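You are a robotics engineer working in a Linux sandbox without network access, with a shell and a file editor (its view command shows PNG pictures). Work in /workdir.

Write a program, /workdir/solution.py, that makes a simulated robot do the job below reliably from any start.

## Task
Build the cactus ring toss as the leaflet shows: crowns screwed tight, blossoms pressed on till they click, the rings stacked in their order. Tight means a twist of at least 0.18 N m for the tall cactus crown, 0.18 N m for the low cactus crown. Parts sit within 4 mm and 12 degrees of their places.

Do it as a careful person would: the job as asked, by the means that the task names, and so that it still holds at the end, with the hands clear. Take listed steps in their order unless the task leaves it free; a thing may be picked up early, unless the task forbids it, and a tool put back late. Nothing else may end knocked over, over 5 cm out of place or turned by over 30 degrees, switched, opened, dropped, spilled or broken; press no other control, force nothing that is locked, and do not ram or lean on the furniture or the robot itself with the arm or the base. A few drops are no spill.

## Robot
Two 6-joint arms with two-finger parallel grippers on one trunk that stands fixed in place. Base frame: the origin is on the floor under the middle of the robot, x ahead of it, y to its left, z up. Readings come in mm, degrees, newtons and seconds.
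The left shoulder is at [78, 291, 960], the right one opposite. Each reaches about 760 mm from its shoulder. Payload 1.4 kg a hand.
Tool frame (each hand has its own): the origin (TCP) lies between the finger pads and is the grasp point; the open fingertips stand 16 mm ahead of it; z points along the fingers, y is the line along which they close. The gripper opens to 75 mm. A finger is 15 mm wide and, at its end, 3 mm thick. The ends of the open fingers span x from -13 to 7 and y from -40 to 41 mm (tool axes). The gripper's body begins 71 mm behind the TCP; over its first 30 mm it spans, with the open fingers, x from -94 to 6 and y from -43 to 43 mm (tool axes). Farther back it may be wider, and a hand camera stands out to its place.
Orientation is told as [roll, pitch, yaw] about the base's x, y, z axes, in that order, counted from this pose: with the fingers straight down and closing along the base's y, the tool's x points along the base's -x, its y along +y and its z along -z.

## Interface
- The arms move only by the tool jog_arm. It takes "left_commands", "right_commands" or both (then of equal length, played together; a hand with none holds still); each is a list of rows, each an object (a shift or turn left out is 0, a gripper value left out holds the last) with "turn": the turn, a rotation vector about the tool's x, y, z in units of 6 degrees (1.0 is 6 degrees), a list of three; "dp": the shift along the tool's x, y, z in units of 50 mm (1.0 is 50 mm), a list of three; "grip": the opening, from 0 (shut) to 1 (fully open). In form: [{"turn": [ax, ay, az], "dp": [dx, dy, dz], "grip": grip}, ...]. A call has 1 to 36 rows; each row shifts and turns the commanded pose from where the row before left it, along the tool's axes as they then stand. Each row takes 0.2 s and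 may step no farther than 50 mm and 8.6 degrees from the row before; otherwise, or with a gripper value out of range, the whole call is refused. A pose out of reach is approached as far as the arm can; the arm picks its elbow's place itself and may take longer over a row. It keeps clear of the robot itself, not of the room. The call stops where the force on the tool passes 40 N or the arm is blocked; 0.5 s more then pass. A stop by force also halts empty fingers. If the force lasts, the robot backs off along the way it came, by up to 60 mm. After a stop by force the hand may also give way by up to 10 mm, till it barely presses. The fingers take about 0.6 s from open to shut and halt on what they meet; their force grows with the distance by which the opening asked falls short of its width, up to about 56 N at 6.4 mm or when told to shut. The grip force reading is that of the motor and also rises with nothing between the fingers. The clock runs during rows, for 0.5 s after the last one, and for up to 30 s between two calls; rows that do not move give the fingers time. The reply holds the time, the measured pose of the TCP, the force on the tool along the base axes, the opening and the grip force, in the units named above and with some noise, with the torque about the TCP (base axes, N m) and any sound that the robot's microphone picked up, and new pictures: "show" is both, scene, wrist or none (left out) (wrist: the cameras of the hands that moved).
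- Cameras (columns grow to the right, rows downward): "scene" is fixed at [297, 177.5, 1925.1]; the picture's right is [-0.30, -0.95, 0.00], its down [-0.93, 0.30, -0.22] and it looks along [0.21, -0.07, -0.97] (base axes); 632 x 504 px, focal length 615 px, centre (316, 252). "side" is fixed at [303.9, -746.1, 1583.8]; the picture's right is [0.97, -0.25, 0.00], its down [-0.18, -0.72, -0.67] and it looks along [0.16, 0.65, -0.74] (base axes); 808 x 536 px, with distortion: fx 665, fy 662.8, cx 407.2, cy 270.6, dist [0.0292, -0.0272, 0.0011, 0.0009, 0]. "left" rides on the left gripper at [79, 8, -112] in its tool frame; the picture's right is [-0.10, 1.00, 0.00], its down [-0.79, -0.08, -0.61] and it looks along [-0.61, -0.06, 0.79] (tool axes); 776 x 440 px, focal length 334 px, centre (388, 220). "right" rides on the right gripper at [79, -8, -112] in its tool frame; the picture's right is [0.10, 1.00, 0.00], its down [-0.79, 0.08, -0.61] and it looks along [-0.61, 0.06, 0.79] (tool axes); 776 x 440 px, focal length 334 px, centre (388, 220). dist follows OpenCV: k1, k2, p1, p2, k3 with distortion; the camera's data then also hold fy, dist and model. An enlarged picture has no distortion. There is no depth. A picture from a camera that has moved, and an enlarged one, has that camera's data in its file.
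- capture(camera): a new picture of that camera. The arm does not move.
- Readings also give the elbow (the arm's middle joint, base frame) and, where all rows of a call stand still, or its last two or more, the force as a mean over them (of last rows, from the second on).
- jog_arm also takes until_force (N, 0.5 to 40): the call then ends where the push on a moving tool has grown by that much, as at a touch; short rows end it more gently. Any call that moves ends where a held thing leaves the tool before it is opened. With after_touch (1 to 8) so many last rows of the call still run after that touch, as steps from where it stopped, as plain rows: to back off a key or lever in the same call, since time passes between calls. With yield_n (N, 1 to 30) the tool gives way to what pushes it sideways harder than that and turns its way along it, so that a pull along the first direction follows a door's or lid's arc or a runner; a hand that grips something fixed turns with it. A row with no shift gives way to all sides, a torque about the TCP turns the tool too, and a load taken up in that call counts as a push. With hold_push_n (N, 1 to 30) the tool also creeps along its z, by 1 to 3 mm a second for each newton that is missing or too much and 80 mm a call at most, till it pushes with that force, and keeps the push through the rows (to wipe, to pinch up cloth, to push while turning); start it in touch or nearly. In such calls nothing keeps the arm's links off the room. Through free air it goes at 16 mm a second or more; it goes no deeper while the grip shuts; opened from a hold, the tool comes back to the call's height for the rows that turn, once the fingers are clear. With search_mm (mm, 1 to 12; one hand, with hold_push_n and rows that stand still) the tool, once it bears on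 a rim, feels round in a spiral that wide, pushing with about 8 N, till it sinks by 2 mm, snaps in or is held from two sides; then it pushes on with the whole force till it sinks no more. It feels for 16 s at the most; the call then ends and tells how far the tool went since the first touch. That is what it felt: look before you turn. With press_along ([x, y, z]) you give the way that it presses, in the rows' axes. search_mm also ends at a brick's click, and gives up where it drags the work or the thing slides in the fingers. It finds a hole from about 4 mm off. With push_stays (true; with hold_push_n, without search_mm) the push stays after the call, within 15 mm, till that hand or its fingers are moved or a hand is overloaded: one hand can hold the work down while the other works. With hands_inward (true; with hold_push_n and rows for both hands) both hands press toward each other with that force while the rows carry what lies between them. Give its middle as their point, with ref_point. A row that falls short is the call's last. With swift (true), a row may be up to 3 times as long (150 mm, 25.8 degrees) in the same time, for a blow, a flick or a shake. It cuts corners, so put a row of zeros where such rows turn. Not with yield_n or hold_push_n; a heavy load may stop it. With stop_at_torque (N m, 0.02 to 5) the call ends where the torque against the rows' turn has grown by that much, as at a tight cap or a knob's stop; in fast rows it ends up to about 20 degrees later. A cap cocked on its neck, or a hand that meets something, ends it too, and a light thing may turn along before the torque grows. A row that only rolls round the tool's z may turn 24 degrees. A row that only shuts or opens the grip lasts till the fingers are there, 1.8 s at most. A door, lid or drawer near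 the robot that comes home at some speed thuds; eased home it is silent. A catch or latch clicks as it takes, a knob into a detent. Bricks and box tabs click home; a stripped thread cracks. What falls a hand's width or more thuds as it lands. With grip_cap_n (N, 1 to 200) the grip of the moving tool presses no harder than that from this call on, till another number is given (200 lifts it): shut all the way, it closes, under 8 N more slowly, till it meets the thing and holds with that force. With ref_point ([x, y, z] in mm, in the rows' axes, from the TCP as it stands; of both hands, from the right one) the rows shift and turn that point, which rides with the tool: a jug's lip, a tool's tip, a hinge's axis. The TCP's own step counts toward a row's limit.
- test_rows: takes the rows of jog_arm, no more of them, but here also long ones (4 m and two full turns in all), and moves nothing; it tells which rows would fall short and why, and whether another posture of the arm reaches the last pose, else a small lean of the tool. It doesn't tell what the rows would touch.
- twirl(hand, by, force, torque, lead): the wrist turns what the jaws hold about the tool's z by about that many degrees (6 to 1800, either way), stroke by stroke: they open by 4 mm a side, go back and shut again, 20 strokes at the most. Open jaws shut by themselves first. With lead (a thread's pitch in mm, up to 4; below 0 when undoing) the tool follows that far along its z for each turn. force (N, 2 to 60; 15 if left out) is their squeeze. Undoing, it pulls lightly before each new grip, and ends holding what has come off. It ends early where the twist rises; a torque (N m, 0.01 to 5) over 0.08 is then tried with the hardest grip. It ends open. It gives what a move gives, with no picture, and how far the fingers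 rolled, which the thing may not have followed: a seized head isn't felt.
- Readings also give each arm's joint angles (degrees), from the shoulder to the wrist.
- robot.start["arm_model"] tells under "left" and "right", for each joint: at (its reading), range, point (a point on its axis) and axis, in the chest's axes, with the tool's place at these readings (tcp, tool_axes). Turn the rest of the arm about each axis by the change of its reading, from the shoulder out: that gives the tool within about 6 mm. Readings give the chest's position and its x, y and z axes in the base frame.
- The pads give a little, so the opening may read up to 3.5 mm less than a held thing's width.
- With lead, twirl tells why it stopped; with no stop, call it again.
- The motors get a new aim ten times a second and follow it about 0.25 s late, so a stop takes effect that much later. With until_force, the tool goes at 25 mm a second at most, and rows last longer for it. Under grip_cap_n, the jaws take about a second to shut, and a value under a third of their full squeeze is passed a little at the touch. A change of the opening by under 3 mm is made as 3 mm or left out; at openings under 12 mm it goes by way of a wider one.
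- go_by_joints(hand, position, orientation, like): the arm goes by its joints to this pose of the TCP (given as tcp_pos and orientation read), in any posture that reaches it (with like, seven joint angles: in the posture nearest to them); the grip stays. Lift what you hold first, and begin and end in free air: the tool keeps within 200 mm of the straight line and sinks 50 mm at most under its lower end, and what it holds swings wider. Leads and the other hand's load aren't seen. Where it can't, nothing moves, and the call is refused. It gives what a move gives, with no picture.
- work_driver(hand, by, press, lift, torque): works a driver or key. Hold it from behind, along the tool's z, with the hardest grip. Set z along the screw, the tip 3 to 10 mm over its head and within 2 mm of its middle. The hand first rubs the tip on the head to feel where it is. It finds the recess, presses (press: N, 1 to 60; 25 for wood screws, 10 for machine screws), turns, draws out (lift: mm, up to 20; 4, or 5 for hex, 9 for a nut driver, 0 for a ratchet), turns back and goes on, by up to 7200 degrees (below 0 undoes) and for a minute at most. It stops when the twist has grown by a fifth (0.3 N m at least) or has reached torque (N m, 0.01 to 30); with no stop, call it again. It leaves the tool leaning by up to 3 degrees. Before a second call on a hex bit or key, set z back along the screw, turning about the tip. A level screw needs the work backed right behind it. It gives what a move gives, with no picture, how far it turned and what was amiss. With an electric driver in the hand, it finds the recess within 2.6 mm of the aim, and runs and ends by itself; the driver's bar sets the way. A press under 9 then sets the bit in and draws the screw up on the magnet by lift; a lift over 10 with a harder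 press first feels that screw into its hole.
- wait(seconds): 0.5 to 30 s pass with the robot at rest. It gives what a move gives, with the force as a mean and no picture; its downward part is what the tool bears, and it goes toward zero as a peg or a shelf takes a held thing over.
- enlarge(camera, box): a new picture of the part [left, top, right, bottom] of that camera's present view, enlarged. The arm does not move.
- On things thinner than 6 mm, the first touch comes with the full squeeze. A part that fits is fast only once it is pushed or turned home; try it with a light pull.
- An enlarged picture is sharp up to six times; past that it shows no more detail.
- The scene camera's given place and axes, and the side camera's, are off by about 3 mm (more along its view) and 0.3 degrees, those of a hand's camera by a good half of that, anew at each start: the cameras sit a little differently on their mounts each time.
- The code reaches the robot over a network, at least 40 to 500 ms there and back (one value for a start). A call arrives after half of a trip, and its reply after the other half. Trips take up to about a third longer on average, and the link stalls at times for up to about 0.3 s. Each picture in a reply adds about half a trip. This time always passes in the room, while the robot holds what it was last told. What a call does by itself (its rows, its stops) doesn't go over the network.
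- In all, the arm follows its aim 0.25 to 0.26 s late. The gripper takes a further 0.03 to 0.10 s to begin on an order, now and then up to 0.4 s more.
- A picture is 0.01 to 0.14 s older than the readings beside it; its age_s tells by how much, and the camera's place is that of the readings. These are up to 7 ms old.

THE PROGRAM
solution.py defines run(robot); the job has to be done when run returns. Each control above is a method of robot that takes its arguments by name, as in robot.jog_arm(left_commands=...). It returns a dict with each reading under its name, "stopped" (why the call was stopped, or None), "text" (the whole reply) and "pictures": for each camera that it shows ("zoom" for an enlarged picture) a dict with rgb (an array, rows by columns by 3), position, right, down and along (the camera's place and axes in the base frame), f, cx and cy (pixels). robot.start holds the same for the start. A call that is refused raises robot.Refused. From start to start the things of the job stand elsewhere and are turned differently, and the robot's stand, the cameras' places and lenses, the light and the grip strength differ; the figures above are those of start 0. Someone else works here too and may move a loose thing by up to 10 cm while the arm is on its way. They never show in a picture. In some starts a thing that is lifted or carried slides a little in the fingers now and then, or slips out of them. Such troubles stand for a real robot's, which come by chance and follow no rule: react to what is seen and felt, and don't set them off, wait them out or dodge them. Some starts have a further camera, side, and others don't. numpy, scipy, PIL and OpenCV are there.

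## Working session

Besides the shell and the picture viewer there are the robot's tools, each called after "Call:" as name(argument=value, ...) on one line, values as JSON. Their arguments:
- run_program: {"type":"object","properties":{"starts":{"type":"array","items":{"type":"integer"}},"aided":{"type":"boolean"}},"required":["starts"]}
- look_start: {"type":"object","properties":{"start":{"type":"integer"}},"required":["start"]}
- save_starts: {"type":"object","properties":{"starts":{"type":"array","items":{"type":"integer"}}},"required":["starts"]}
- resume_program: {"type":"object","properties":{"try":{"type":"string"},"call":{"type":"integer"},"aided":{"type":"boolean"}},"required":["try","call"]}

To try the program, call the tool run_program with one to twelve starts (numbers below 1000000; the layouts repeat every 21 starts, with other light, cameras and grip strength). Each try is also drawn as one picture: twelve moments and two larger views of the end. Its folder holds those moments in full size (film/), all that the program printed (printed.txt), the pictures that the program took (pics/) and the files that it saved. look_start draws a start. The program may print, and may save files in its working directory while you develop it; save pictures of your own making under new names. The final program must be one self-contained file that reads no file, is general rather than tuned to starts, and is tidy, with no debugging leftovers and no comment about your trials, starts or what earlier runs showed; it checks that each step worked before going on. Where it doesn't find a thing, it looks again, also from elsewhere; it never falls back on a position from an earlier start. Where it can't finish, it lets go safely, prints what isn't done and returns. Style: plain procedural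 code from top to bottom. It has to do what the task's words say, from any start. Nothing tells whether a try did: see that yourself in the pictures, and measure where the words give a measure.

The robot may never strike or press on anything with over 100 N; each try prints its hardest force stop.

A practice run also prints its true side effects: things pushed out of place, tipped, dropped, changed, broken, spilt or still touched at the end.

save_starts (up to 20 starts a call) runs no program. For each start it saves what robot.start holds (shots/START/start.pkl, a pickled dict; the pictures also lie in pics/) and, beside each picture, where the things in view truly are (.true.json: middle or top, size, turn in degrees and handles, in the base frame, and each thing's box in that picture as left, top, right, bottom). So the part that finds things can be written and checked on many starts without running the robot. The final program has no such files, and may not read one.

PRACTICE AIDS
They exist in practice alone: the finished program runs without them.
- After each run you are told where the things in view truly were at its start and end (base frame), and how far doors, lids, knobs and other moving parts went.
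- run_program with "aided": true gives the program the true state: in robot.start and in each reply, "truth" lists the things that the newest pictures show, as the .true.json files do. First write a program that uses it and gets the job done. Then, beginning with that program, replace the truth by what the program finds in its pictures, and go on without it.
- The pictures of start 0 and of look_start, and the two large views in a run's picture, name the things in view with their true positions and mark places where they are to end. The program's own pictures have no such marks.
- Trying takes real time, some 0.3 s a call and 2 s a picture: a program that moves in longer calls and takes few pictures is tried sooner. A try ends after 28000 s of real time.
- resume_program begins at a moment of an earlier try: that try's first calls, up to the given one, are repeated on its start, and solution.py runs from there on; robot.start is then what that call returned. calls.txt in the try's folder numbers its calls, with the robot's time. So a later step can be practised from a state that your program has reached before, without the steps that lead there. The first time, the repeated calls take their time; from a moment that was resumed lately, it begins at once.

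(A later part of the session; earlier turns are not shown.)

Call:
run_program(starts=[0,2,3,4,5,6,14,15,16,17])

```text
start 0: the program ran to its end; ended at 100 s after 45 calls; force stops 0; side effects: none; picture: runs/017_start0/film.png
truly, at the start (base frame, mm): game board middle [676.0, 37.0, 795.0], turned 90.0 degrees; long trunk piece middle [446.0, 243.0, 740.0], turned -173.0 degrees; cactus arm middle [799.0, 462.0, 734.0], turned -84.0 degrees; short trunk piece middle [491.0, 64.0, 731.0], turned 107.0 degrees; cactus arm middle [491.0, 256.0, 734.0], turned -90.0 degrees; long trunk piece middle [539.0, -124.0, 740.0], turned 43.0 degrees; cactus arm middle [794.0, 346.0, 734.0], turned -89.0 degrees; barrel cactus middle [463.0, 326.0, 752.0], turned -50.0 degrees; toss ring middle [560.0, -292.0, 725.0], turned 24.0 degrees; toss ring middle [455.0, -96.0, 725.0], turned -5.0 degrees; toss ring middle [654.0, -247.0, 725.0], turned -5.0 degrees; toss ring middle [713.0, -388.0, 725.0], turned -103.0 degrees; tall cactus crown middle [415.0, 74.0, 737.0], turned -10.0 degrees; cactus blossom middle [454.0, -364.0, 727.0], turned -98.0 degrees; low cactus crown middle [558.0, -7.0, 737.0], turned 43.0 degrees; cactus blossom middle [419.0, -233.0, 727.0], turned -99.0 degrees
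truly, at the end (base frame, mm): game board middle [676.0, 37.0, 795.0], turned 90.0 degrees; long trunk piece middle [446.0, 243.0, 740.0], turned -173.0 degrees; cactus arm middle [799.0, 462.0, 734.0], turned -84.0 degrees; short trunk piece middle [491.0, 64.0, 731.0], turned 107.0 degrees; cactus arm middle [491.0, 256.0, 734.0], turned -90.0 degrees; long trunk piece middle [539.0, -124.0, 740.0], turned 43.0 degrees; cactus arm middle [794.0, 346.0, 734.0], turned -89.0 degrees; barrel cactus middle [463.0, 326.0, 752.0], turned -50.0 degrees; toss ring middle [560.0, -292.0, 725.0], turned 24.0 degrees; toss ring middle [455.0, -96.0, 725.0], turned -5.0 degrees; toss ring middle [654.0, -247.0, 725.0], turned -5.0 degrees; toss ring middle [713.0, -388.0, 725.0], turned -103.0 degrees; tall cactus crown middle [415.0, 74.0, 737.0], turned -10.0 degrees; cactus blossom middle [454.0, -364.0, 727.0], turned -98.0 degrees; low cactus crown middle [558.0, -7.0, 737.0], turned 43.0 degrees; cactus blossom middle [419.0, -233.0, 727.0], turned -99.0 degrees
[45 t100 c65] 716.9440899495519 board:0.90 rack:0.84 lowcrow:0.76 lowcrow:0.98 cactusa:0.96 cactusa:0.97 cactusa:0.96 lowcrow:0.72 lowcrow:0.83 barrel:0.91 yellowb:0.76 oranger:0.98 redring:0.98 pinkb

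start 2: the program ran to its end; ended at 22 s after 16 calls; force stops 0; side effects: none; picture: runs/017_start2/film.png
truly, at the start (base frame, mm): game board middle [609.0, -27.0, 795.0], turned -89.0 degrees; long trunk piece middle [445.0, 108.0, 740.0], turned -91.0 degrees; cactus arm middle [699.0, 270.0, 734.0], turned -100.0 degrees; short trunk piece middle [458.0, -192.0, 731.0], turned -168.0 degrees; cactus arm middle [624.0, 325.0, 760.0], turned 115.0 degrees; long trunk piece middle [434.0, -449.0, 740.0], turned -33.0 degrees; cactus arm middle [448.0, -7.0, 734.0], turned -14.0 degrees; barrel cactus middle [382.0, 209.0, 752.0], turned 34.0 degrees; toss ring middle [383.0, -221.0, 725.0], turned 113.0 degrees; toss ring middle [468.0, -321.0, 725.0], turned -92.0 degrees; toss ring middle [648.0, -259.0, 725.0], turned -77.0 degrees; toss ring middle [541.0, -457.0, 725.0], turned -135.0 degrees; tall cactus crown middle [441.0, -82.0, 737.0], turned -32.0 degrees; cactus blossom middle [382.0, 74.0, 727.0], turned -44.0 degrees; low cactus crown middle [371.0, -306.0, 737.0], turned -125.0 degrees; cactus blossom middle [378.0, 277.0, 727.0], turned 107.0 degrees
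truly, at the end (base frame, mm): game board middle [609.0, -27.0, 795.0], turned -89.0 degrees; long trunk piece middle [445.0, 108.0, 740.0], turned -91.0 degrees; cactus arm middle [699.0, 270.0, 734.0], turned -100.0 degrees; short trunk piece middle [458.0, -192.0, 731.0], turned -168.0 degrees; cactus arm middle [624.0, 325.0, 760.0], turned 115.0 degrees; long trunk piece middle [434.0, -449.0, 740.0], turned -33.0 degrees; cactus arm middle [448.0, -7.0, 734.0], turned -14.0 degrees; barrel cactus middle [382.0, 209.0, 752.0], turned 34.0 degrees; toss ring middle [383.0, -221.0, 725.0], turned 113.0 degrees; toss ring middle [468.0, -321.0, 725.0], turned -92.0 degrees; toss ring middle [648.0, -259.0, 725.0], turned -77.0 degrees; toss ring middle [541.0, -457.0, 725.0], turned -135.0 degrees; tall cactus crown middle [441.0, -82.0, 737.0], turned -32.0 degrees; cactus blossom middle [382.0, 74.0, 727.0], turned -44.0 degrees; low cactus crown middle [371.0, -306.0, 737.0], turned -125.0 degrees; cactus blossom middle [378.0, 277.0, 727.0], turned 107.0 degrees
y", line 1135, in run
    try: _run(_Rec(robot))
         ~~~~^^^^^^^^^^^^^
  File "solution.py", line 1107, in run
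    get_bearings()
    ~~~~~~~~~~~~^^
  File "solution.py", line 1065, in get_bearings
    raise Trouble('the board is not to be seen')
<run_path>.Trouble: the board is not to be seen

<run_path>.Trouble: the board is not to be seen

start 3: the program ran to its end; ended at 96 s after 49 calls; force stops 0; side effects: none; picture: runs/017_start3/film.png
truly, at the start (base frame, mm): game board middle [613.0, 40.0, 795.0], turned -96.0 degrees; long trunk piece middle [457.0, 105.0, 740.0], turned 102.0 degrees; cactus arm middle [665.0, 290.0, 746.0], turned 71.0 degrees; short trunk piece middle [476.0, -75.0, 731.0], turned -152.0 degrees; cactus arm middle [321.0, 281.0, 734.0], turned 49.0 degrees; long trunk piece middle [361.0, 38.0, 740.0], turned 152.0 degrees; cactus arm middle [723.0, 348.0, 746.0], turned -67.0 degrees; barrel cactus middle [378.0, 114.0, 752.0], turned -114.0 degrees; toss ring middle [431.0, -315.0, 725.0], turned -17.0 degrees; toss ring middle [550.0, -263.0, 725.0], turned 159.0 degrees; toss ring middle [469.0, -152.0, 725.0], turned -69.0 degrees; toss ring middle [653.0, -404.0, 725.0], turned 85.0 degrees; tall cactus crown middle [374.0, -162.0, 737.0], turned -36.0 degrees; cactus blossom middle [353.0, -43.0, 727.0], turned -129.0 degrees; low cactus crown middle [459.0, 34.0, 737.0], turned -18.0 degrees; cactus blossom middle [481.0, 187.0, 727.0], turned 92.0 degrees
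truly, at the end (base frame, mm): game board middle [613.0, 40.0, 795.0], turned -96.0 degrees; long trunk piece middle [457.0, 105.0, 740.0], turned 102.0 degrees; cactus arm middle [665.0, 290.0, 746.0], turned 71.0 degrees; short trunk piece middle [476.0, -75.0, 731.0], turned -152.0 degrees; cactus arm middle [321.0, 281.0, 734.0], turned 49.0 degrees; long trunk piece middle [361.0, 38.0, 740.0], turned 152.0 degrees; cactus arm middle [723.0, 348.0, 746.0], turned -67.0 degrees; barrel cactus middle [378.0, 114.0, 752.0], turned -114.0 degrees; toss ring middle [431.0, -315.0, 725.0], turned -17.0 degrees; toss ring middle [550.0, -263.0, 725.0], turned 159.0 degrees; toss ring middle [469.0, -152.0, 725.0], turned -69.0 degrees; toss ring middle [653.0, -404.0, 725.0], turned 85.0 degrees; tall cactus crown middle [374.0, -162.0, 737.0], turned -36.0 degrees; cactus blossom middle [353.0, -43.0, 727.0], turned -129.0 degrees; low cactus crown middle [459.0, 34.0, 737.0], turned -18.0 degrees; cactus blossom middle [481.0, 187.0, 727.0], turned 92.0 degrees
[49 t96 c78] 729.2173739605265 board:0.85 cactusa:0.97 tallcro:0.93 lowcrow:0.80 lowcrow:0.93 cactusa:0.98 barrel:0.87 yellowb:0.84 oranger:0.98 redring:0.99 pinkblo:0.93 bluerin:0.99 whiteri:0.85 lon

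start 4: the program ran to its end; ended at 95 s after 44 calls; force stops 0; side effects: none; picture: runs/017_start4/film.png
truly, at the start (base frame, mm): game board middle [685.0, 97.0, 795.0], turned -90.0 degrees; long trunk piece middle [410.0, 356.0, 740.0], turned 7.0 degrees; cactus arm middle [556.0, 371.0, 746.0], turned 157.0 degrees; short trunk piece middle [486.0, 151.0, 731.0], turned -103.0 degrees; cactus arm middle [787.0, 308.0, 734.0], turned 50.0 degrees; long trunk piece middle [500.0, 89.0, 740.0], turned 59.0 degrees; cactus arm middle [534.0, 191.0, 734.0], turned 159.0 degrees; barrel cactus middle [474.0, 18.0, 752.0], turned 77.0 degrees; toss ring middle [743.0, -220.0, 725.0], turned 161.0 degrees; toss ring middle [456.0, -90.0, 725.0], turned -105.0 degrees; toss ring middle [545.0, -300.0, 725.0], turned -18.0 degrees; toss ring middle [586.0, -186.0, 725.0], turned -24.0 degrees; tall cactus crown middle [404.0, 85.0, 737.0], turned -100.0 degrees; cactus blossom middle [417.0, 271.0, 727.0], turned -50.0 degrees; low cactus crown middle [556.0, -102.0, 737.0], turned -17.0 degrees; cactus blossom middle [586.0, -27.0, 727.0], turned 175.0 degrees
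truly, at the end (base frame, mm): game board middle [685.0, 97.0, 795.0], turned -90.0 degrees; long trunk piece middle [410.0, 356.0, 740.0], turned 7.0 degrees; cactus arm middle [556.0, 371.0, 746.0], turned 157.0 degrees; short trunk piece middle [486.0, 151.0, 731.0], turned -103.0 degrees; cactus arm middle [787.0, 308.0, 734.0], turned 50.0 degrees; long trunk piece middle [500.0, 89.0, 740.0], turned 59.0 degrees; cactus arm middle [534.0, 191.0, 734.0], turned 159.0 degrees; barrel cactus middle [474.0, 18.0, 752.0], turned 77.0 degrees; toss ring middle [743.0, -220.0, 725.0], turned 161.0 degrees; toss ring middle [456.0, -90.0, 725.0], turned -105.0 degrees; toss ring middle [545.0, -300.0, 725.0], turned -18.0 degrees; toss ring middle [586.0, -186.0, 725.0], turned -24.0 degrees; tall cactus crown middle [404.0, 85.0, 737.0], turned -100.0 degrees; cactus blossom middle [417.0, 271.0, 727.0], turned -50.0 degrees; low cactus crown middle [556.0, -102.0, 737.0], turned -17.0 degrees; cactus blossom middle [586.0, -27.0, 727.0], turned 175.0 degrees
[44 t95 c59] 721.4448094977703 board:0.90 rack:0.86 lowcrow:0.96 tallcro:0.98 cactusa:0.81 cactusa:0.96 longtru:0.90 cactusa:0.97 lowcrow:0.86 barrel:0.92 yellowb:0.80 oranger:0.97 redring:0.98 pinkbl

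start 5: the program ran to its end; ended at 96 s after 47 calls; force stops 0; side effects: none; picture: runs/017_start5/film.png
truly, at the start (base frame, mm): game board middle [605.0, -70.0, 795.0], turned -90.0 degrees; long trunk piece middle [455.0, 34.0, 740.0], turned -171.0 degrees; cactus arm middle [765.0, 126.0, 734.0], turned -113.0 degrees; short trunk piece middle [441.0, -21.0, 731.0], turned -174.0 degrees; cactus arm middle [536.0, 230.0, 760.0], turned 4.0 degrees; long trunk piece middle [659.0, -504.0, 740.0], turned 82.0 degrees; cactus arm middle [517.0, 335.0, 734.0], turned 164.0 degrees; barrel cactus middle [428.0, 181.0, 752.0], turned 86.0 degrees; toss ring middle [607.0, -423.0, 725.0], turned -45.0 degrees; toss ring middle [463.0, -344.0, 725.0], turned -11.0 degrees; toss ring middle [621.0, -296.0, 725.0], turned -81.0 degrees; toss ring middle [357.0, -317.0, 725.0], turned 173.0 degrees; tall cactus crown middle [460.0, -107.0, 737.0], turned 149.0 degrees; cactus blossom middle [359.0, -107.0, 727.0], turned 65.0 degrees; low cactus crown middle [458.0, -481.0, 737.0], turned 169.0 degrees; cactus blossom middle [456.0, -203.0, 727.0], turned 85.0 degrees
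truly, at the end (base frame, mm): game board middle [605.0, -70.0, 795.0], turned -90.0 degrees; long trunk piece middle [455.0, 34.0, 740.0], turned -171.0 degrees; cactus arm middle [765.0, 126.0, 734.0], turned -113.0 degrees; short trunk piece middle [441.0, -21.0, 731.0], turned -174.0 degrees; cactus arm middle [536.0, 230.0, 760.0], turned 4.0 degrees; long trunk piece middle [659.0, -504.0, 740.0], turned 82.0 degrees; cactus arm middle [517.0, 335.0, 734.0], turned 164.0 degrees; barrel cactus middle [428.0, 181.0, 752.0], turned 86.0 degrees; toss ring middle [607.0, -423.0, 725.0], turned -45.0 degrees; toss ring middle [463.0, -344.0, 725.0], turned -11.0 degrees; toss ring middle [621.0, -296.0, 725.0], turned -81.0 degrees; toss ring middle [357.0, -317.0, 725.0], turned 173.0 degrees; tall cactus crown middle [460.0, -107.0, 737.0], turned 149.0 degrees; cactus blossom middle [359.0, -107.0, 727.0], turned 65.0 degrees; low cactus crown middle [458.0, -481.0, 737.0], turned 169.0 degrees; cactus blossom middle [456.0, -203.0, 727.0], turned 85.0 degrees
[47 t96 c65] 721.6380629340878 board:0.90 rack:0.86 tallcro:0.94 shorttr:0.85 longtru:0.91 lowcrow:0.87 cactusa:0.95 cactusa:0.95 lowcrow:0.80 cactusa:0.94 barrel:0.85 yellowb:0.81 oranger:0.97 redrin

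start 6: the program ran to its end; ended at 95 s after 47 calls; force stops 0; side effects: none; picture: runs/017_start6/film.png
truly, at the start (base frame, mm): game board middle [582.0, 58.0, 795.0], turned -90.0 degrees; long trunk piece middle [436.0, 235.0, 740.0], turned -156.0 degrees; cactus arm middle [311.0, 471.0, 734.0], turned -95.0 degrees; short trunk piece middle [417.0, -16.0, 731.0], turned -159.0 degrees; cactus arm middle [334.0, 176.0, 750.0], turned -170.0 degrees; long trunk piece middle [516.0, -160.0, 740.0], turned -97.0 degrees; cactus arm middle [782.0, 414.0, 734.0], turned -37.0 degrees; barrel cactus middle [347.0, 271.0, 752.0], turned -45.0 degrees; toss ring middle [495.0, -279.0, 725.0], turned -83.0 degrees; toss ring middle [382.0, -326.0, 725.0], turned -73.0 degrees; toss ring middle [400.0, -130.0, 725.0], turned 40.0 degrees; toss ring middle [703.0, -247.0, 725.0], turned 77.0 degrees; tall cactus crown middle [453.0, 160.0, 737.0], turned -150.0 degrees; cactus blossom middle [407.0, 82.0, 727.0], turned 112.0 degrees; low cactus crown middle [590.0, -215.0, 737.0], turned -38.0 degrees; cactus blossom middle [444.0, -206.0, 727.0], turned 70.0 degrees
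truly, at the end (base frame, mm): game board middle [582.0, 58.0, 795.0], turned -90.0 degrees; long trunk piece middle [436.0, 235.0, 740.0], turned -156.0 degrees; cactus arm middle [311.0, 471.0, 734.0], turned -95.0 degrees; short trunk piece middle [417.0, -16.0, 731.0], turned -159.0 degrees; cactus arm middle [334.0, 176.0, 750.0], turned -170.0 degrees; long trunk piece middle [516.0, -160.0, 740.0], turned -97.0 degrees; cactus arm middle [782.0, 414.0, 734.0], turned -37.0 degrees; barrel cactus middle [347.0, 271.0, 752.0], turned -45.0 degrees; toss ring middle [495.0, -279.0, 725.0], turned -83.0 degrees; toss ring middle [382.0, -326.0, 725.0], turned -73.0 degrees; toss ring middle [400.0, -130.0, 725.0], turned 40.0 degrees; toss ring middle [703.0, -247.0, 725.0], turned 77.0 degrees; tall cactus crown middle [453.0, 160.0, 737.0], turned -150.0 degrees; cactus blossom middle [407.0, 82.0, 727.0], turned 112.0 degrees; low cactus crown middle [590.0, -215.0, 737.0], turned -38.0 degrees; cactus blossom middle [444.0, -206.0, 727.0], turned 70.0 degrees
[47 t95 c68] 716.3301700876808 board:0.90 rack:0.81 cactusa:0.96 lowcrow:0.97 tallcro:0.94 cactusa:0.96 lowcrow:0.74 barrel:0.89 yellowb:0.87 oranger:0.98 redring:0.99 pinkblo:0.92 bluerin:0.98 whiter

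start 14: the program ran to its end; ended at 91 s after 45 calls; force stops 0; side effects: none; picture: runs/017_start14/film.png
truly, at the start (base frame, mm): game board middle [489.0, -131.0, 795.0], turned -87.0 degrees; long trunk piece middle [302.0, -41.0, 740.0], turned 67.0 degrees; cactus arm middle [210.0, 134.0, 734.0], turned 70.0 degrees; short trunk piece middle [271.0, -123.0, 731.0], turned 108.0 degrees; cactus arm middle [384.0, 116.0, 739.0], turned 77.0 degrees; long trunk piece middle [354.0, -144.0, 740.0], turned 10.0 degrees; cactus arm middle [286.0, 224.0, 734.0], turned -83.0 degrees; barrel cactus middle [681.0, 108.0, 752.0], turned -159.0 degrees; toss ring middle [415.0, -498.0, 725.0], turned 41.0 degrees; toss ring middle [338.0, -269.0, 725.0], turned -84.0 degrees; toss ring middle [502.0, -397.0, 725.0], turned -14.0 degrees; toss ring middle [335.0, -401.0, 725.0], turned -142.0 degrees; tall cactus crown middle [253.0, 40.0, 737.0], turned -9.0 degrees; cactus blossom middle [579.0, -405.0, 727.0], turned 6.0 degrees; low cactus crown middle [364.0, 30.0, 737.0], turned -140.0 degrees; cactus blossom middle [412.0, -386.0, 727.0], turned -175.0 degrees
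truly, at the end (base frame, mm): game board middle [489.0, -131.0, 795.0], turned -87.0 degrees; long trunk piece middle [302.0, -41.0, 740.0], turned 67.0 degrees; cactus arm middle [210.0, 134.0, 734.0], turned 70.0 degrees; short trunk piece middle [271.0, -123.0, 731.0], turned 108.0 degrees; cactus arm middle [384.0, 116.0, 739.0], turned 77.0 degrees; long trunk piece middle [354.0, -144.0, 740.0], turned 10.0 degrees; cactus arm middle [286.0, 224.0, 734.0], turned -83.0 degrees; barrel cactus middle [681.0, 108.0, 752.0], turned -159.0 degrees; toss ring middle [415.0, -498.0, 725.0], turned 41.0 degrees; toss ring middle [338.0, -269.0, 725.0], turned -84.0 degrees; toss ring middle [502.0, -397.0, 725.0], turned -14.0 degrees; toss ring middle [335.0, -401.0, 725.0], turned -142.0 degrees; tall cactus crown middle [253.0, 40.0, 737.0], turned -9.0 degrees; cactus blossom middle [579.0, -405.0, 727.0], turned 6.0 degrees; low cactus crown middle [364.0, 30.0, 737.0], turned -140.0 degrees; cactus blossom middle [412.0, -386.0, 727.0], turned -175.0 degrees
[45 t91 c63] 722.8556051483024 board:0.89 rack:0.87 lowcrow:0.82 tallcro:0.98 cactusa:0.96 cactusa:0.97 cactusa:0.96 lowcrow:0.96 longtru:0.91 barrel:0.97 yellowb:0.84 oranger:0.98 redring:0.98 pinkbl

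start 15: the program ran to its end; ended at 101 s after 44 calls; force stops 0; side effects: none; picture: runs/017_start15/film.png
truly, at the start (base frame, mm): game board middle [555.0, 30.0, 795.0], turned -90.0 degrees; long trunk piece middle [386.0, 46.0, 740.0], turned -73.0 degrees; cactus arm middle [259.0, 307.0, 734.0], turned -59.0 degrees; short trunk piece middle [326.0, 134.0, 731.0], turned 24.0 degrees; cactus arm middle [407.0, 258.0, 748.0], turned 178.0 degrees; long trunk piece middle [744.0, -301.0, 740.0], turned -153.0 degrees; cactus arm middle [409.0, 199.0, 745.0], turned 19.0 degrees; barrel cactus middle [363.0, 322.0, 752.0], turned -7.0 degrees; toss ring middle [569.0, -217.0, 725.0], turned -93.0 degrees; toss ring middle [349.0, -44.0, 725.0], turned -86.0 degrees; toss ring middle [432.0, -381.0, 725.0], turned 54.0 degrees; toss ring middle [580.0, -378.0, 725.0], turned -28.0 degrees; tall cactus crown middle [431.0, -80.0, 737.0], turned 36.0 degrees; cactus blossom middle [362.0, -150.0, 727.0], turned 28.0 degrees; low cactus crown middle [446.0, -230.0, 737.0], turned -90.0 degrees; cactus blossom middle [352.0, -238.0, 727.0], turned -32.0 degrees
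truly, at the end (base frame, mm): game board middle [555.0, 30.0, 795.0], turned -90.0 degrees; long trunk piece middle [386.0, 46.0, 740.0], turned -73.0 degrees; cactus arm middle [259.0, 307.0, 734.0], turned -59.0 degrees; short trunk piece middle [326.0, 134.0, 731.0], turned 24.0 degrees; cactus arm middle [407.0, 258.0, 748.0], turned 178.0 degrees; long trunk piece middle [744.0, -301.0, 740.0], turned -153.0 degrees; cactus arm middle [409.0, 199.0, 745.0], turned 19.0 degrees; barrel cactus middle [363.0, 322.0, 752.0], turned -7.0 degrees; toss ring middle [569.0, -217.0, 725.0], turned -93.0 degrees; toss ring middle [349.0, -44.0, 725.0], turned -86.0 degrees; toss ring middle [432.0, -381.0, 725.0], turned 54.0 degrees; toss ring middle [580.0, -378.0, 725.0], turned -28.0 degrees; tall cactus crown middle [431.0, -80.0, 737.0], turned 36.0 degrees; cactus blossom middle [362.0, -150.0, 727.0], turned 28.0 degrees; low cactus crown middle [446.0, -230.0, 737.0], turned -90.0 degrees; cactus blossom middle [352.0, -238.0, 727.0], turned -32.0 degrees
[44 t101 c81] 713.8327700054509 board:0.88 rack:0.77 lowcrow:0.95 tallcro:0.93 cactusa:0.96 cactusa:0.86 shorttr:0.75 shorttr:0.87 longtru:0.92 barrel:0.86 yellowb:0.86 oranger:0.98 redring:0.97 pinkb

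start 16: the program ran to its end; ended at 109 s after 55 calls; force stops 0; side effects: none; picture: runs/017_start16/film.png
truly, at the start (base frame, mm): game board middle [467.0, 143.0, 795.0], turned -89.0 degrees; long trunk piece middle [340.0, 343.0, 740.0], turned 3.0 degrees; cactus arm middle [196.0, 129.0, 734.0], turned -34.0 degrees; short trunk piece middle [352.0, 242.0, 731.0], turned -160.0 degrees; cactus arm middle [301.0, 173.0, 734.0], turned -108.0 degrees; long trunk piece middle [478.0, -76.0, 740.0], turned 159.0 degrees; cactus arm middle [699.0, 461.0, 734.0], turned -81.0 degrees; barrel cactus middle [268.0, 419.0, 752.0], turned 165.0 degrees; toss ring middle [249.0, -72.0, 725.0], turned 131.0 degrees; toss ring middle [427.0, -271.0, 725.0], turned -62.0 degrees; toss ring middle [572.0, -194.0, 725.0], turned 163.0 degrees; toss ring middle [477.0, -157.0, 725.0], turned -142.0 degrees; tall cactus crown middle [355.0, -137.0, 737.0], turned -161.0 degrees; cactus blossom middle [369.0, -40.0, 727.0], turned -43.0 degrees; low cactus crown middle [210.0, 303.0, 737.0], turned -121.0 degrees; cactus blossom middle [278.0, 30.0, 727.0], turned 42.0 degrees
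truly, at the end (base frame, mm): game board middle [467.0, 143.0, 795.0], turned -89.0 degrees; long trunk piece middle [340.0, 343.0, 740.0], turned 3.0 degrees; cactus arm middle [196.0, 129.0, 734.0], turned -34.0 degrees; short trunk piece middle [352.0, 242.0, 731.0], turned -160.0 degrees; cactus arm middle [301.0, 173.0, 734.0], turned -108.0 degrees; long trunk piece middle [478.0, -76.0, 740.0], turned 159.0 degrees; cactus arm middle [699.0, 461.0, 734.0], turned -81.0 degrees; barrel cactus middle [268.0, 419.0, 752.0], turned 165.0 degrees; toss ring middle [249.0, -72.0, 725.0], turned 131.0 degrees; toss ring middle [427.0, -271.0, 725.0], turned -62.0 degrees; toss ring middle [572.0, -194.0, 725.0], turned 163.0 degrees; toss ring middle [477.0, -157.0, 725.0], turned -142.0 degrees; tall cactus crown middle [355.0, -137.0, 737.0], turned -161.0 degrees; cactus blossom middle [369.0, -40.0, 727.0], turned -43.0 degrees; low cactus crown middle [210.0, 303.0, 737.0], turned -121.0 degrees; cactus blossom middle [278.0, 30.0, 727.0], turned 42.0 degrees
[55 t109 c77] 721.3210048425343 board:0.90 rack:0.83 lowcrow:0.78 cactusa:0.95 tallcro:0.98 cactusa:0.97 lowcrow:0.98 shorttr:0.86 lowcrow:0.76 longtru:0.92 barrel:0.89 yellowb:0.86 oranger:0.98 redri

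start 17: the program ran to its end; ended at 88 s after 43 calls; force stops 0; side effects: none; picture: runs/017_start17/film.png
truly, at the start (base frame, mm): game board middle [579.0, -85.0, 795.0], turned -91.0 degrees; long trunk piece middle [392.0, 41.0, 740.0], turned -10.0 degrees; cactus arm middle [433.0, 131.0, 734.0], turned 20.0 degrees; short trunk piece middle [433.0, -362.0, 731.0], turned -72.0 degrees; cactus arm middle [604.0, 126.0, 734.0], turned 176.0 degrees; long trunk piece middle [452.0, 82.0, 740.0], turned -120.0 degrees; cactus arm middle [729.0, 150.0, 734.0], turned -127.0 degrees; barrel cactus middle [364.0, 141.0, 752.0], turned -52.0 degrees; toss ring middle [512.0, -346.0, 725.0], turned -29.0 degrees; toss ring middle [355.0, -225.0, 725.0], turned -6.0 degrees; toss ring middle [690.0, -498.0, 725.0], turned -70.0 degrees; toss ring middle [623.0, -362.0, 725.0], turned 85.0 degrees; tall cactus crown middle [286.0, -327.0, 737.0], turned 42.0 degrees; cactus blossom middle [456.0, -87.0, 727.0], turned -87.0 degrees; low cactus crown middle [372.0, -435.0, 737.0], turned -2.0 degrees; cactus blossom middle [402.0, -27.0, 727.0], turned -88.0 degrees
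truly, at the end (base frame, mm): game board middle [579.0, -85.0, 795.0], turned -91.0 degrees; long trunk piece middle [392.0, 41.0, 740.0], turned -10.0 degrees; cactus arm middle [433.0, 131.0, 734.0], turned 20.0 degrees; short trunk piece middle [433.0, -362.0, 731.0], turned -72.0 degrees; cactus arm middle [604.0, 126.0, 734.0], turned 176.0 degrees; long trunk piece middle [452.0, 82.0, 740.0], turned -120.0 degrees; cactus arm middle [729.0, 150.0, 734.0], turned -127.0 degrees; barrel cactus middle [364.0, 141.0, 752.0], turned -52.0 degrees; toss ring middle [512.0, -346.0, 725.0], turned -29.0 degrees; toss ring middle [355.0, -225.0, 725.0], turned -6.0 degrees; toss ring middle [690.0, -498.0, 725.0], turned -70.0 degrees; toss ring middle [623.0, -362.0, 725.0], turned 85.0 degrees; tall cactus crown middle [286.0, -327.0, 737.0], turned 42.0 degrees; cactus blossom middle [456.0, -87.0, 727.0], turned -87.0 degrees; low cactus crown middle [372.0, -435.0, 737.0], turned -2.0 degrees; cactus blossom middle [402.0, -27.0, 727.0], turned -88.0 degrees
[43 t88 c61] 721.5581133346482 rack:0.86 board:0.80 tallcro:0.93 shorttr:0.91 cactusa:0.96 lowcrow:0.83 cactusa:0.86 cactusa:0.91 lowcrow:0.97 barrel:0.89 yellowb:0.87 oranger:0.98 redring:0.98 pinkbl
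```

```bash
cd /workdir; ls; ls src tmp runs | head -120; wc -l src/*.py
```

```text
__pycache__
build.sh
exp
pics
runs
shots
solution.py
src
start0
tmp
runs:
002_start1
003_start1
004_start16
004_start9
005_start14
005_start15
005_start19
005_start2
005_start5
005_start8
006_start1
007_start1
008_start1
008_start10
008_start3
009_start1
009_start10
009_start3
010_start1
011_start1
011_start10
011_start3
012_start1
012_start10
012_start3
013_start1
014_start1
015_start1
016_start10
017_start0
017_start14
017_start15
017_start16
017_start17
017_start2
017_start3
017_start4
017_start5
017_start6

src:
dev.py
devlib.py
draw.py
explib.py
p1_base.py
p2_vision.py
p3_arms.py
p4_look.py
replay.py
t_cal.py

tmp:
004_start16.png
004_start9.png
a.png
b.png
c1.py
c2.py
cal.pkl
cams.pkl
cams2.pkl
col.py
ctr.py
ctr2.py
k2.py
k3.py
k4.py
k5.py
k6.py
kin.py
l2.py
l3.py
l4.py
lay.py
m1.py
m2.py
m3.py
mont.py
odd.png
reach.py
rep.py
sheet.py
sheet0.png
sheet1.png
sheet2.png
sheet2.py
sheet3.png
sheet_side.png
t1.py
tc.py
tf.py
tl.py
top.py
tv.py
v0.py
   29 src/dev.py
   46 src/devlib.py
   22 src/draw.py
   75 src/explib.py
  255 src/p1_base.py
  347 src/p2_vision.py
  264 src/p3_arms.py
  238 src/p4_look.py
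   24 src/replay.py
    5 src/t_cal.py
 1305 total
```

```bash
cd /workdir; cat src/p1_base.py
```

```text
"""Build the cactus ring toss.

The scene camera and both hand cameras feed one map of the table, in which every thing is a solid model
fitted to its coloured outline. Each part is fetched with a planned grasp (set down and taken anew where
one grasp can't do it), lined up over its post under two cameras, put on, and checked.
Lengths are in mm, angles in degrees, poses are 4 x 4 matrices.
"""
import heapq

import cv2
import numpy as np
from scipy.optimize import least_squares
from scipy.spatial.transform import Rotation


class Record:
    """A bundle of named values."""

    def __init__(self, **fields):
        self.__dict__.update(fields)


class Trouble(Exception):
    """Something did not go as planned, so the step is begun afresh."""


world = Record()

# ---------------------------------------------------------------- poses

X, Y, Z = range(3)
DOWN = np.diag([-1.0, 1, -1, 1])
norm = np.linalg.norm
inverse = np.linalg.inv


def shift(p):
    p = np.asarray(p, float)
    T = np.broadcast_to(np.eye(4), p.shape[:-1] + (4, 4)).copy()
    T[..., :3, 3] = p
    return T


def turn(axis, degrees):
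    a = np.radians(degrees)
    T = shift(np.zeros(np.shape(a) + (3,)))
    i, j = (axis + 1) % 3, (axis + 2) % 3
    T[..., i, i] = T[..., j, j] = np.cos(a)
    T[..., j, i], T[..., i, j] = np.sin(a), -np.sin(a)
    return T


def tool(p, yaw, tilt, roll=0):
    """The tool at p, its fingers tilted from straight down towards the bearing yaw."""
    return shift(p) @ turn(Z, yaw) @ turn(Y, -np.asarray(tilt)) @ turn(Z, roll) @ DOWN


def raised(T, height):
    return shift(np.multiply.outer(height, [0, 0, 1])) @ T


def swung(T, centre, degrees):
    return shift(centre) @ turn(Z, degrees) @ shift(-centre) @ T


def placed(T, points):
    return points @ np.swapaxes(T[..., :3, :3], -1, -2) + T[..., None, :3, 3]


def local(T, points):
    return (points - T[:3, 3]) @ T[:3, :3]


def nudged(T, step):
    """T shifted by step[:3] and turned about its own origin by step[3:], both in world axes."""
    moved = shift(T[:3, 3] + step[:3])
    moved[:3, :3] = Rotation.from_rotvec(step[3:], degrees=True).as_matrix() @ T[:3, :3]
    return moved


def gap(A, B):
    """The step that takes B to A."""
    return np.r_[A[:3, 3] - B[:3, 3], Rotation.from_matrix(A[:3, :3] @ B[:3, :3].T).as_rotvec(degrees=True)]


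def bearing(v):
    return np.degrees(np.arctan2(v[..., 1], v[..., 0]))


def heading(degrees):
    return turn(Z, degrees)[..., :3, 0]


def wrapped(angle, period=360):
    return (angle + period / 2) % period - period / 2


def combinations(*axes):
    return [a.ravel() for a in np.meshgrid(*axes, indexing='ij')]


# ---------------------------------------------------------------- the things, as signed distances

OTHER, TABLE, GREEN, LIME, WOOD, YELLOW, ORANGE, RED, PINK, BLUE, WHITE = range(11)
TALL_POST, MID_POST, PEG = -105.5, 15.0, 130.0
BOARD_TOP, RACK_TOP = 24.0, 12.0


def corner(a, b):
    return np.minimum(np.maximum(a, b), 0) + np.hypot(np.maximum(a, 0), np.maximum(b, 0))


def column(across, z, low, high):
    return corner(across, np.abs(z - (low + high) / 2) - (high - low) / 2)


def plate(x, y, z, half_x, half_y, rounding, height):
    return column(corner(np.abs(x) - half_x + rounding, np.abs(y) - half_y + rounding) - rounding, z, 0, height)


def drum(radius, height):
    return lambda x, y, z: column(np.hypot(x, y) - radius, z, 0, height)


def dome(radius, height, cap):
    def shape(x, y, z):
        bulge = np.cbrt((np.hypot(x, y) / radius) ** 3 + (np.maximum(z - height + cap, 0) / cap) ** 3)
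        return corner((bulge - 1) * radius, -z)
    return shape


def ring_shape(x, y, z):
    return corner(np.abs(np.hypot(x, y) - 25) - 1.2, np.abs(z - 5.5) - 2.7) - 2.8


def limb_shape(x, y, z):
    aside = corner(x - 30, 30 - z) - 18
    tube = np.sqrt(aside ** 2 + y ** 2 + np.maximum(z - 52, 0) ** 2) - 10
    return np.minimum(column(np.hypot(x, y) - 16.7, z, 0, 25), np.maximum(tube, 8 - x))


def board_shape(x, y, z):
    distance = np.minimum(plate(x, y, z, 180, 62, 40, BOARD_TOP), column(np.hypot(x - PEG, y) - 5, z, 5, 45))
    for post, top in ((TALL_POST, 136), (MID_POST, 88)):
        distance = np.minimum(distance, column(np.maximum(np.abs(x - post), np.abs(y)) - 6, z, 5, top))
    return distance


def rack_shape(x, y, z):
    pegs = np.hypot(np.minimum(np.abs(x), np.abs(np.abs(x) - 70)), y) - 4.5
    return np.minimum(plate(x, y, z, 100, 55, 3, RACK_TOP), column(pegs, z, 5, 40))


def slope(shape, points):
    steps = np.vstack([np.eye(3), -np.eye(3)]) * 0.3
    values = shape(*np.moveaxis(points[:, None] + steps, -1, 0))
    rise = values[:, :3] - values[:, 3:]
    return rise / (norm(rise, axis=1, keepdims=True) + 1e-9)


def spread(points, count):
    """That many of the points, evenly spaced."""
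    chosen, distance = [0], norm(points - points[0], axis=1)
    while len(chosen) < count:
        chosen.append(distance.argmax())
        distance = np.minimum(distance, norm(points - points[chosen[-1]], axis=1))
    return points[chosen]


def round_grips(radius, heights, axis=np.eye(4), spins=np.arange(0, 360, 15)):
    """Tool poses (in the part's frame) that close across a round section, each with the width held."""
    height, spin, tilt = combinations(heights, spins, np.arange(-175, 180, 7.5))
    keep = np.abs(tilt) < 130
    poses = axis @ tool(np.outer(height[keep], [0, 0, 1]), spin[keep], tilt[keep])
    return poses, np.full(len(poses), 2.0 * radius)


def kind(name, colour, shape, rests, grips=(), pins=(), size=70, fine=1.8):
    """A kind of thing: its colour and shape, how it can lie on a level top and how it can be gripped."""
    span = np.arange(-size, size, fine)
    points = np.column_stack(combinations(span, span[np.abs(span) < 70], span[(span > -3) & (span < 140)]))
    points = points[np.abs(shape(*points.T) + fine / 4) < fine / 2]
    normals = slope(shape, points)
    skin = points - normals * shape(*points.T)[:, None]
    middle = (skin.min(0) + skin.max(0)) / 2

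    def solid(x, y, z):
        distance = shape(x, y, z)
        for at, top in pins:
            distance = np.minimum(distance, column(np.hypot(x - at, y) - 4, z, 5, top))
        return distance

    return Record(name=name, colour=colour, shape=shape, solid=solid, skin=skin, middle=middle,
                  radius=norm(skin - middle, axis=1).max(), sparse=spread(skin, 40),
                  probes=(skin - 1.5 * normals)[::max(1, len(skin) // 300)],
                  rests=[raised(R, -placed(R, skin)[:, 2].min()) for R in rests],
                  grips=np.concatenate([g[0] for g in grips]) if grips else None,
                  widths=np.concatenate([g[1] for g in grips]) if grips else None)


def all_kinds():
    upright, lying, flipped = np.eye(4), turn(Y, 90), turn(X, 180)
    ribs = np.arange(15, 360, 30)
    limb_rests = [turn(Y, 8) @ turn(X, 90), turn(Y, 8) @ turn(X, -90), turn(Y, 12), upright]
    limb_grips = [round_grips(10, [46], shift([48, 0, 0])),
                  round_grips(10, [0], shift([42.7, 0, 17.3]) @ turn(Y, 45), ribs - 15),
                  round_grips(10, [0], shift([30, 0, 12]) @ turn(Y, 90), ribs - 15),
                  round_grips(16.5, [13], spins=[-15, 0, 15, 165, 180, 195]),
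                  round_grips(12.5, [0], shift([-6, 0, 12.5]) @ turn(Y, 90), [90, 270])]
    kinds = [
        kind('board', WOOD, board_shape, [upright], pins=((TALL_POST, 150), (MID_POST, 102)), size=186, fine=5),
        kind('rack', WOOD, rack_shape, [upright], size=106, fine=3.5),
        kind('long trunk', GREEN, drum(16.7, 40), [upright, lying], [round_grips(16.5, [20, 30], spins=ribs)]),
        kind('short trunk', GREEN, drum(16.7, 22), [upright, lying], [round_grips(16.5, [12, 17], spins=ribs)]),
        kind('cactus arm', GREEN, limb_shape, limb_rests, limb_grips),
        kind('tall crown', GREEN, dome(16.7, 58, 21), [lying, upright], [round_grips(16.5, [24, 36])], ((0, 65),)),
        kind('low crown', GREEN, dome(16.7, 34, 21), [lying, upright], [round_grips(16.5, [13, 18])], ((0, 41),)),
        kind('barrel', LIME, dome(18.6, 64, 18.5), [upright, lying], [round_grips(18.5, [28, 42])])]
    for name, colour in (('pink', PINK), ('yellow', YELLOW)):
        kinds.append(kind(name + ' blossom', colour, drum(12.3, 10), [upright], [round_grips(12, [5, 8])]))
    for name, colour in (('red', RED), ('orange', ORANGE), ('white', WHITE), ('blue', BLUE)):
        kinds.append(kind(name + ' ring', colour, ring_shape, [upright], [round_grips(29, [6])]))
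    return {k.name: k for k in kinds}


KINDS = all_kinds()

# How far a pose may stray from what is expected of it: x, y, z and turns about them.
FIXED = np.full(6, 1e-3)
RESTING = np.array([30, 30, 0.5, 1, 1, 30])
LEVEL = np.array([30, 30, 0.1, 0.05, 0.05, 30])
LEANING = np.array([30, 30, 8, 20, 20, 30])
MOUNTED = np.array([1, 1, 2, 1, 1, 4])
IN_HAND = np.array([4, 4, 4, 4, 4, 4])
UNCALIBRATED = np.array([15, 15, 15, 5, 5, 5])
CALIBRATED = np.array([2, 2, 2, 0.3, 0.3, 0.3])


def posed(T, play, **fields):
    """A thing or camera at T, which is expected to be there within the given play."""
    return Record(T=T.copy(), expected=T.copy(), play=play, **fields)


def new_thing(what, T, play):
    return posed(T, play, kind=what, seat=None, score=1.0)


def middle_of(thing):
    return placed(thing.T, thing.kind.middle[None])[0]


def loose_parts():
    return [t for t in world.things if t.seat is None and t.kind.grips is not None]
```

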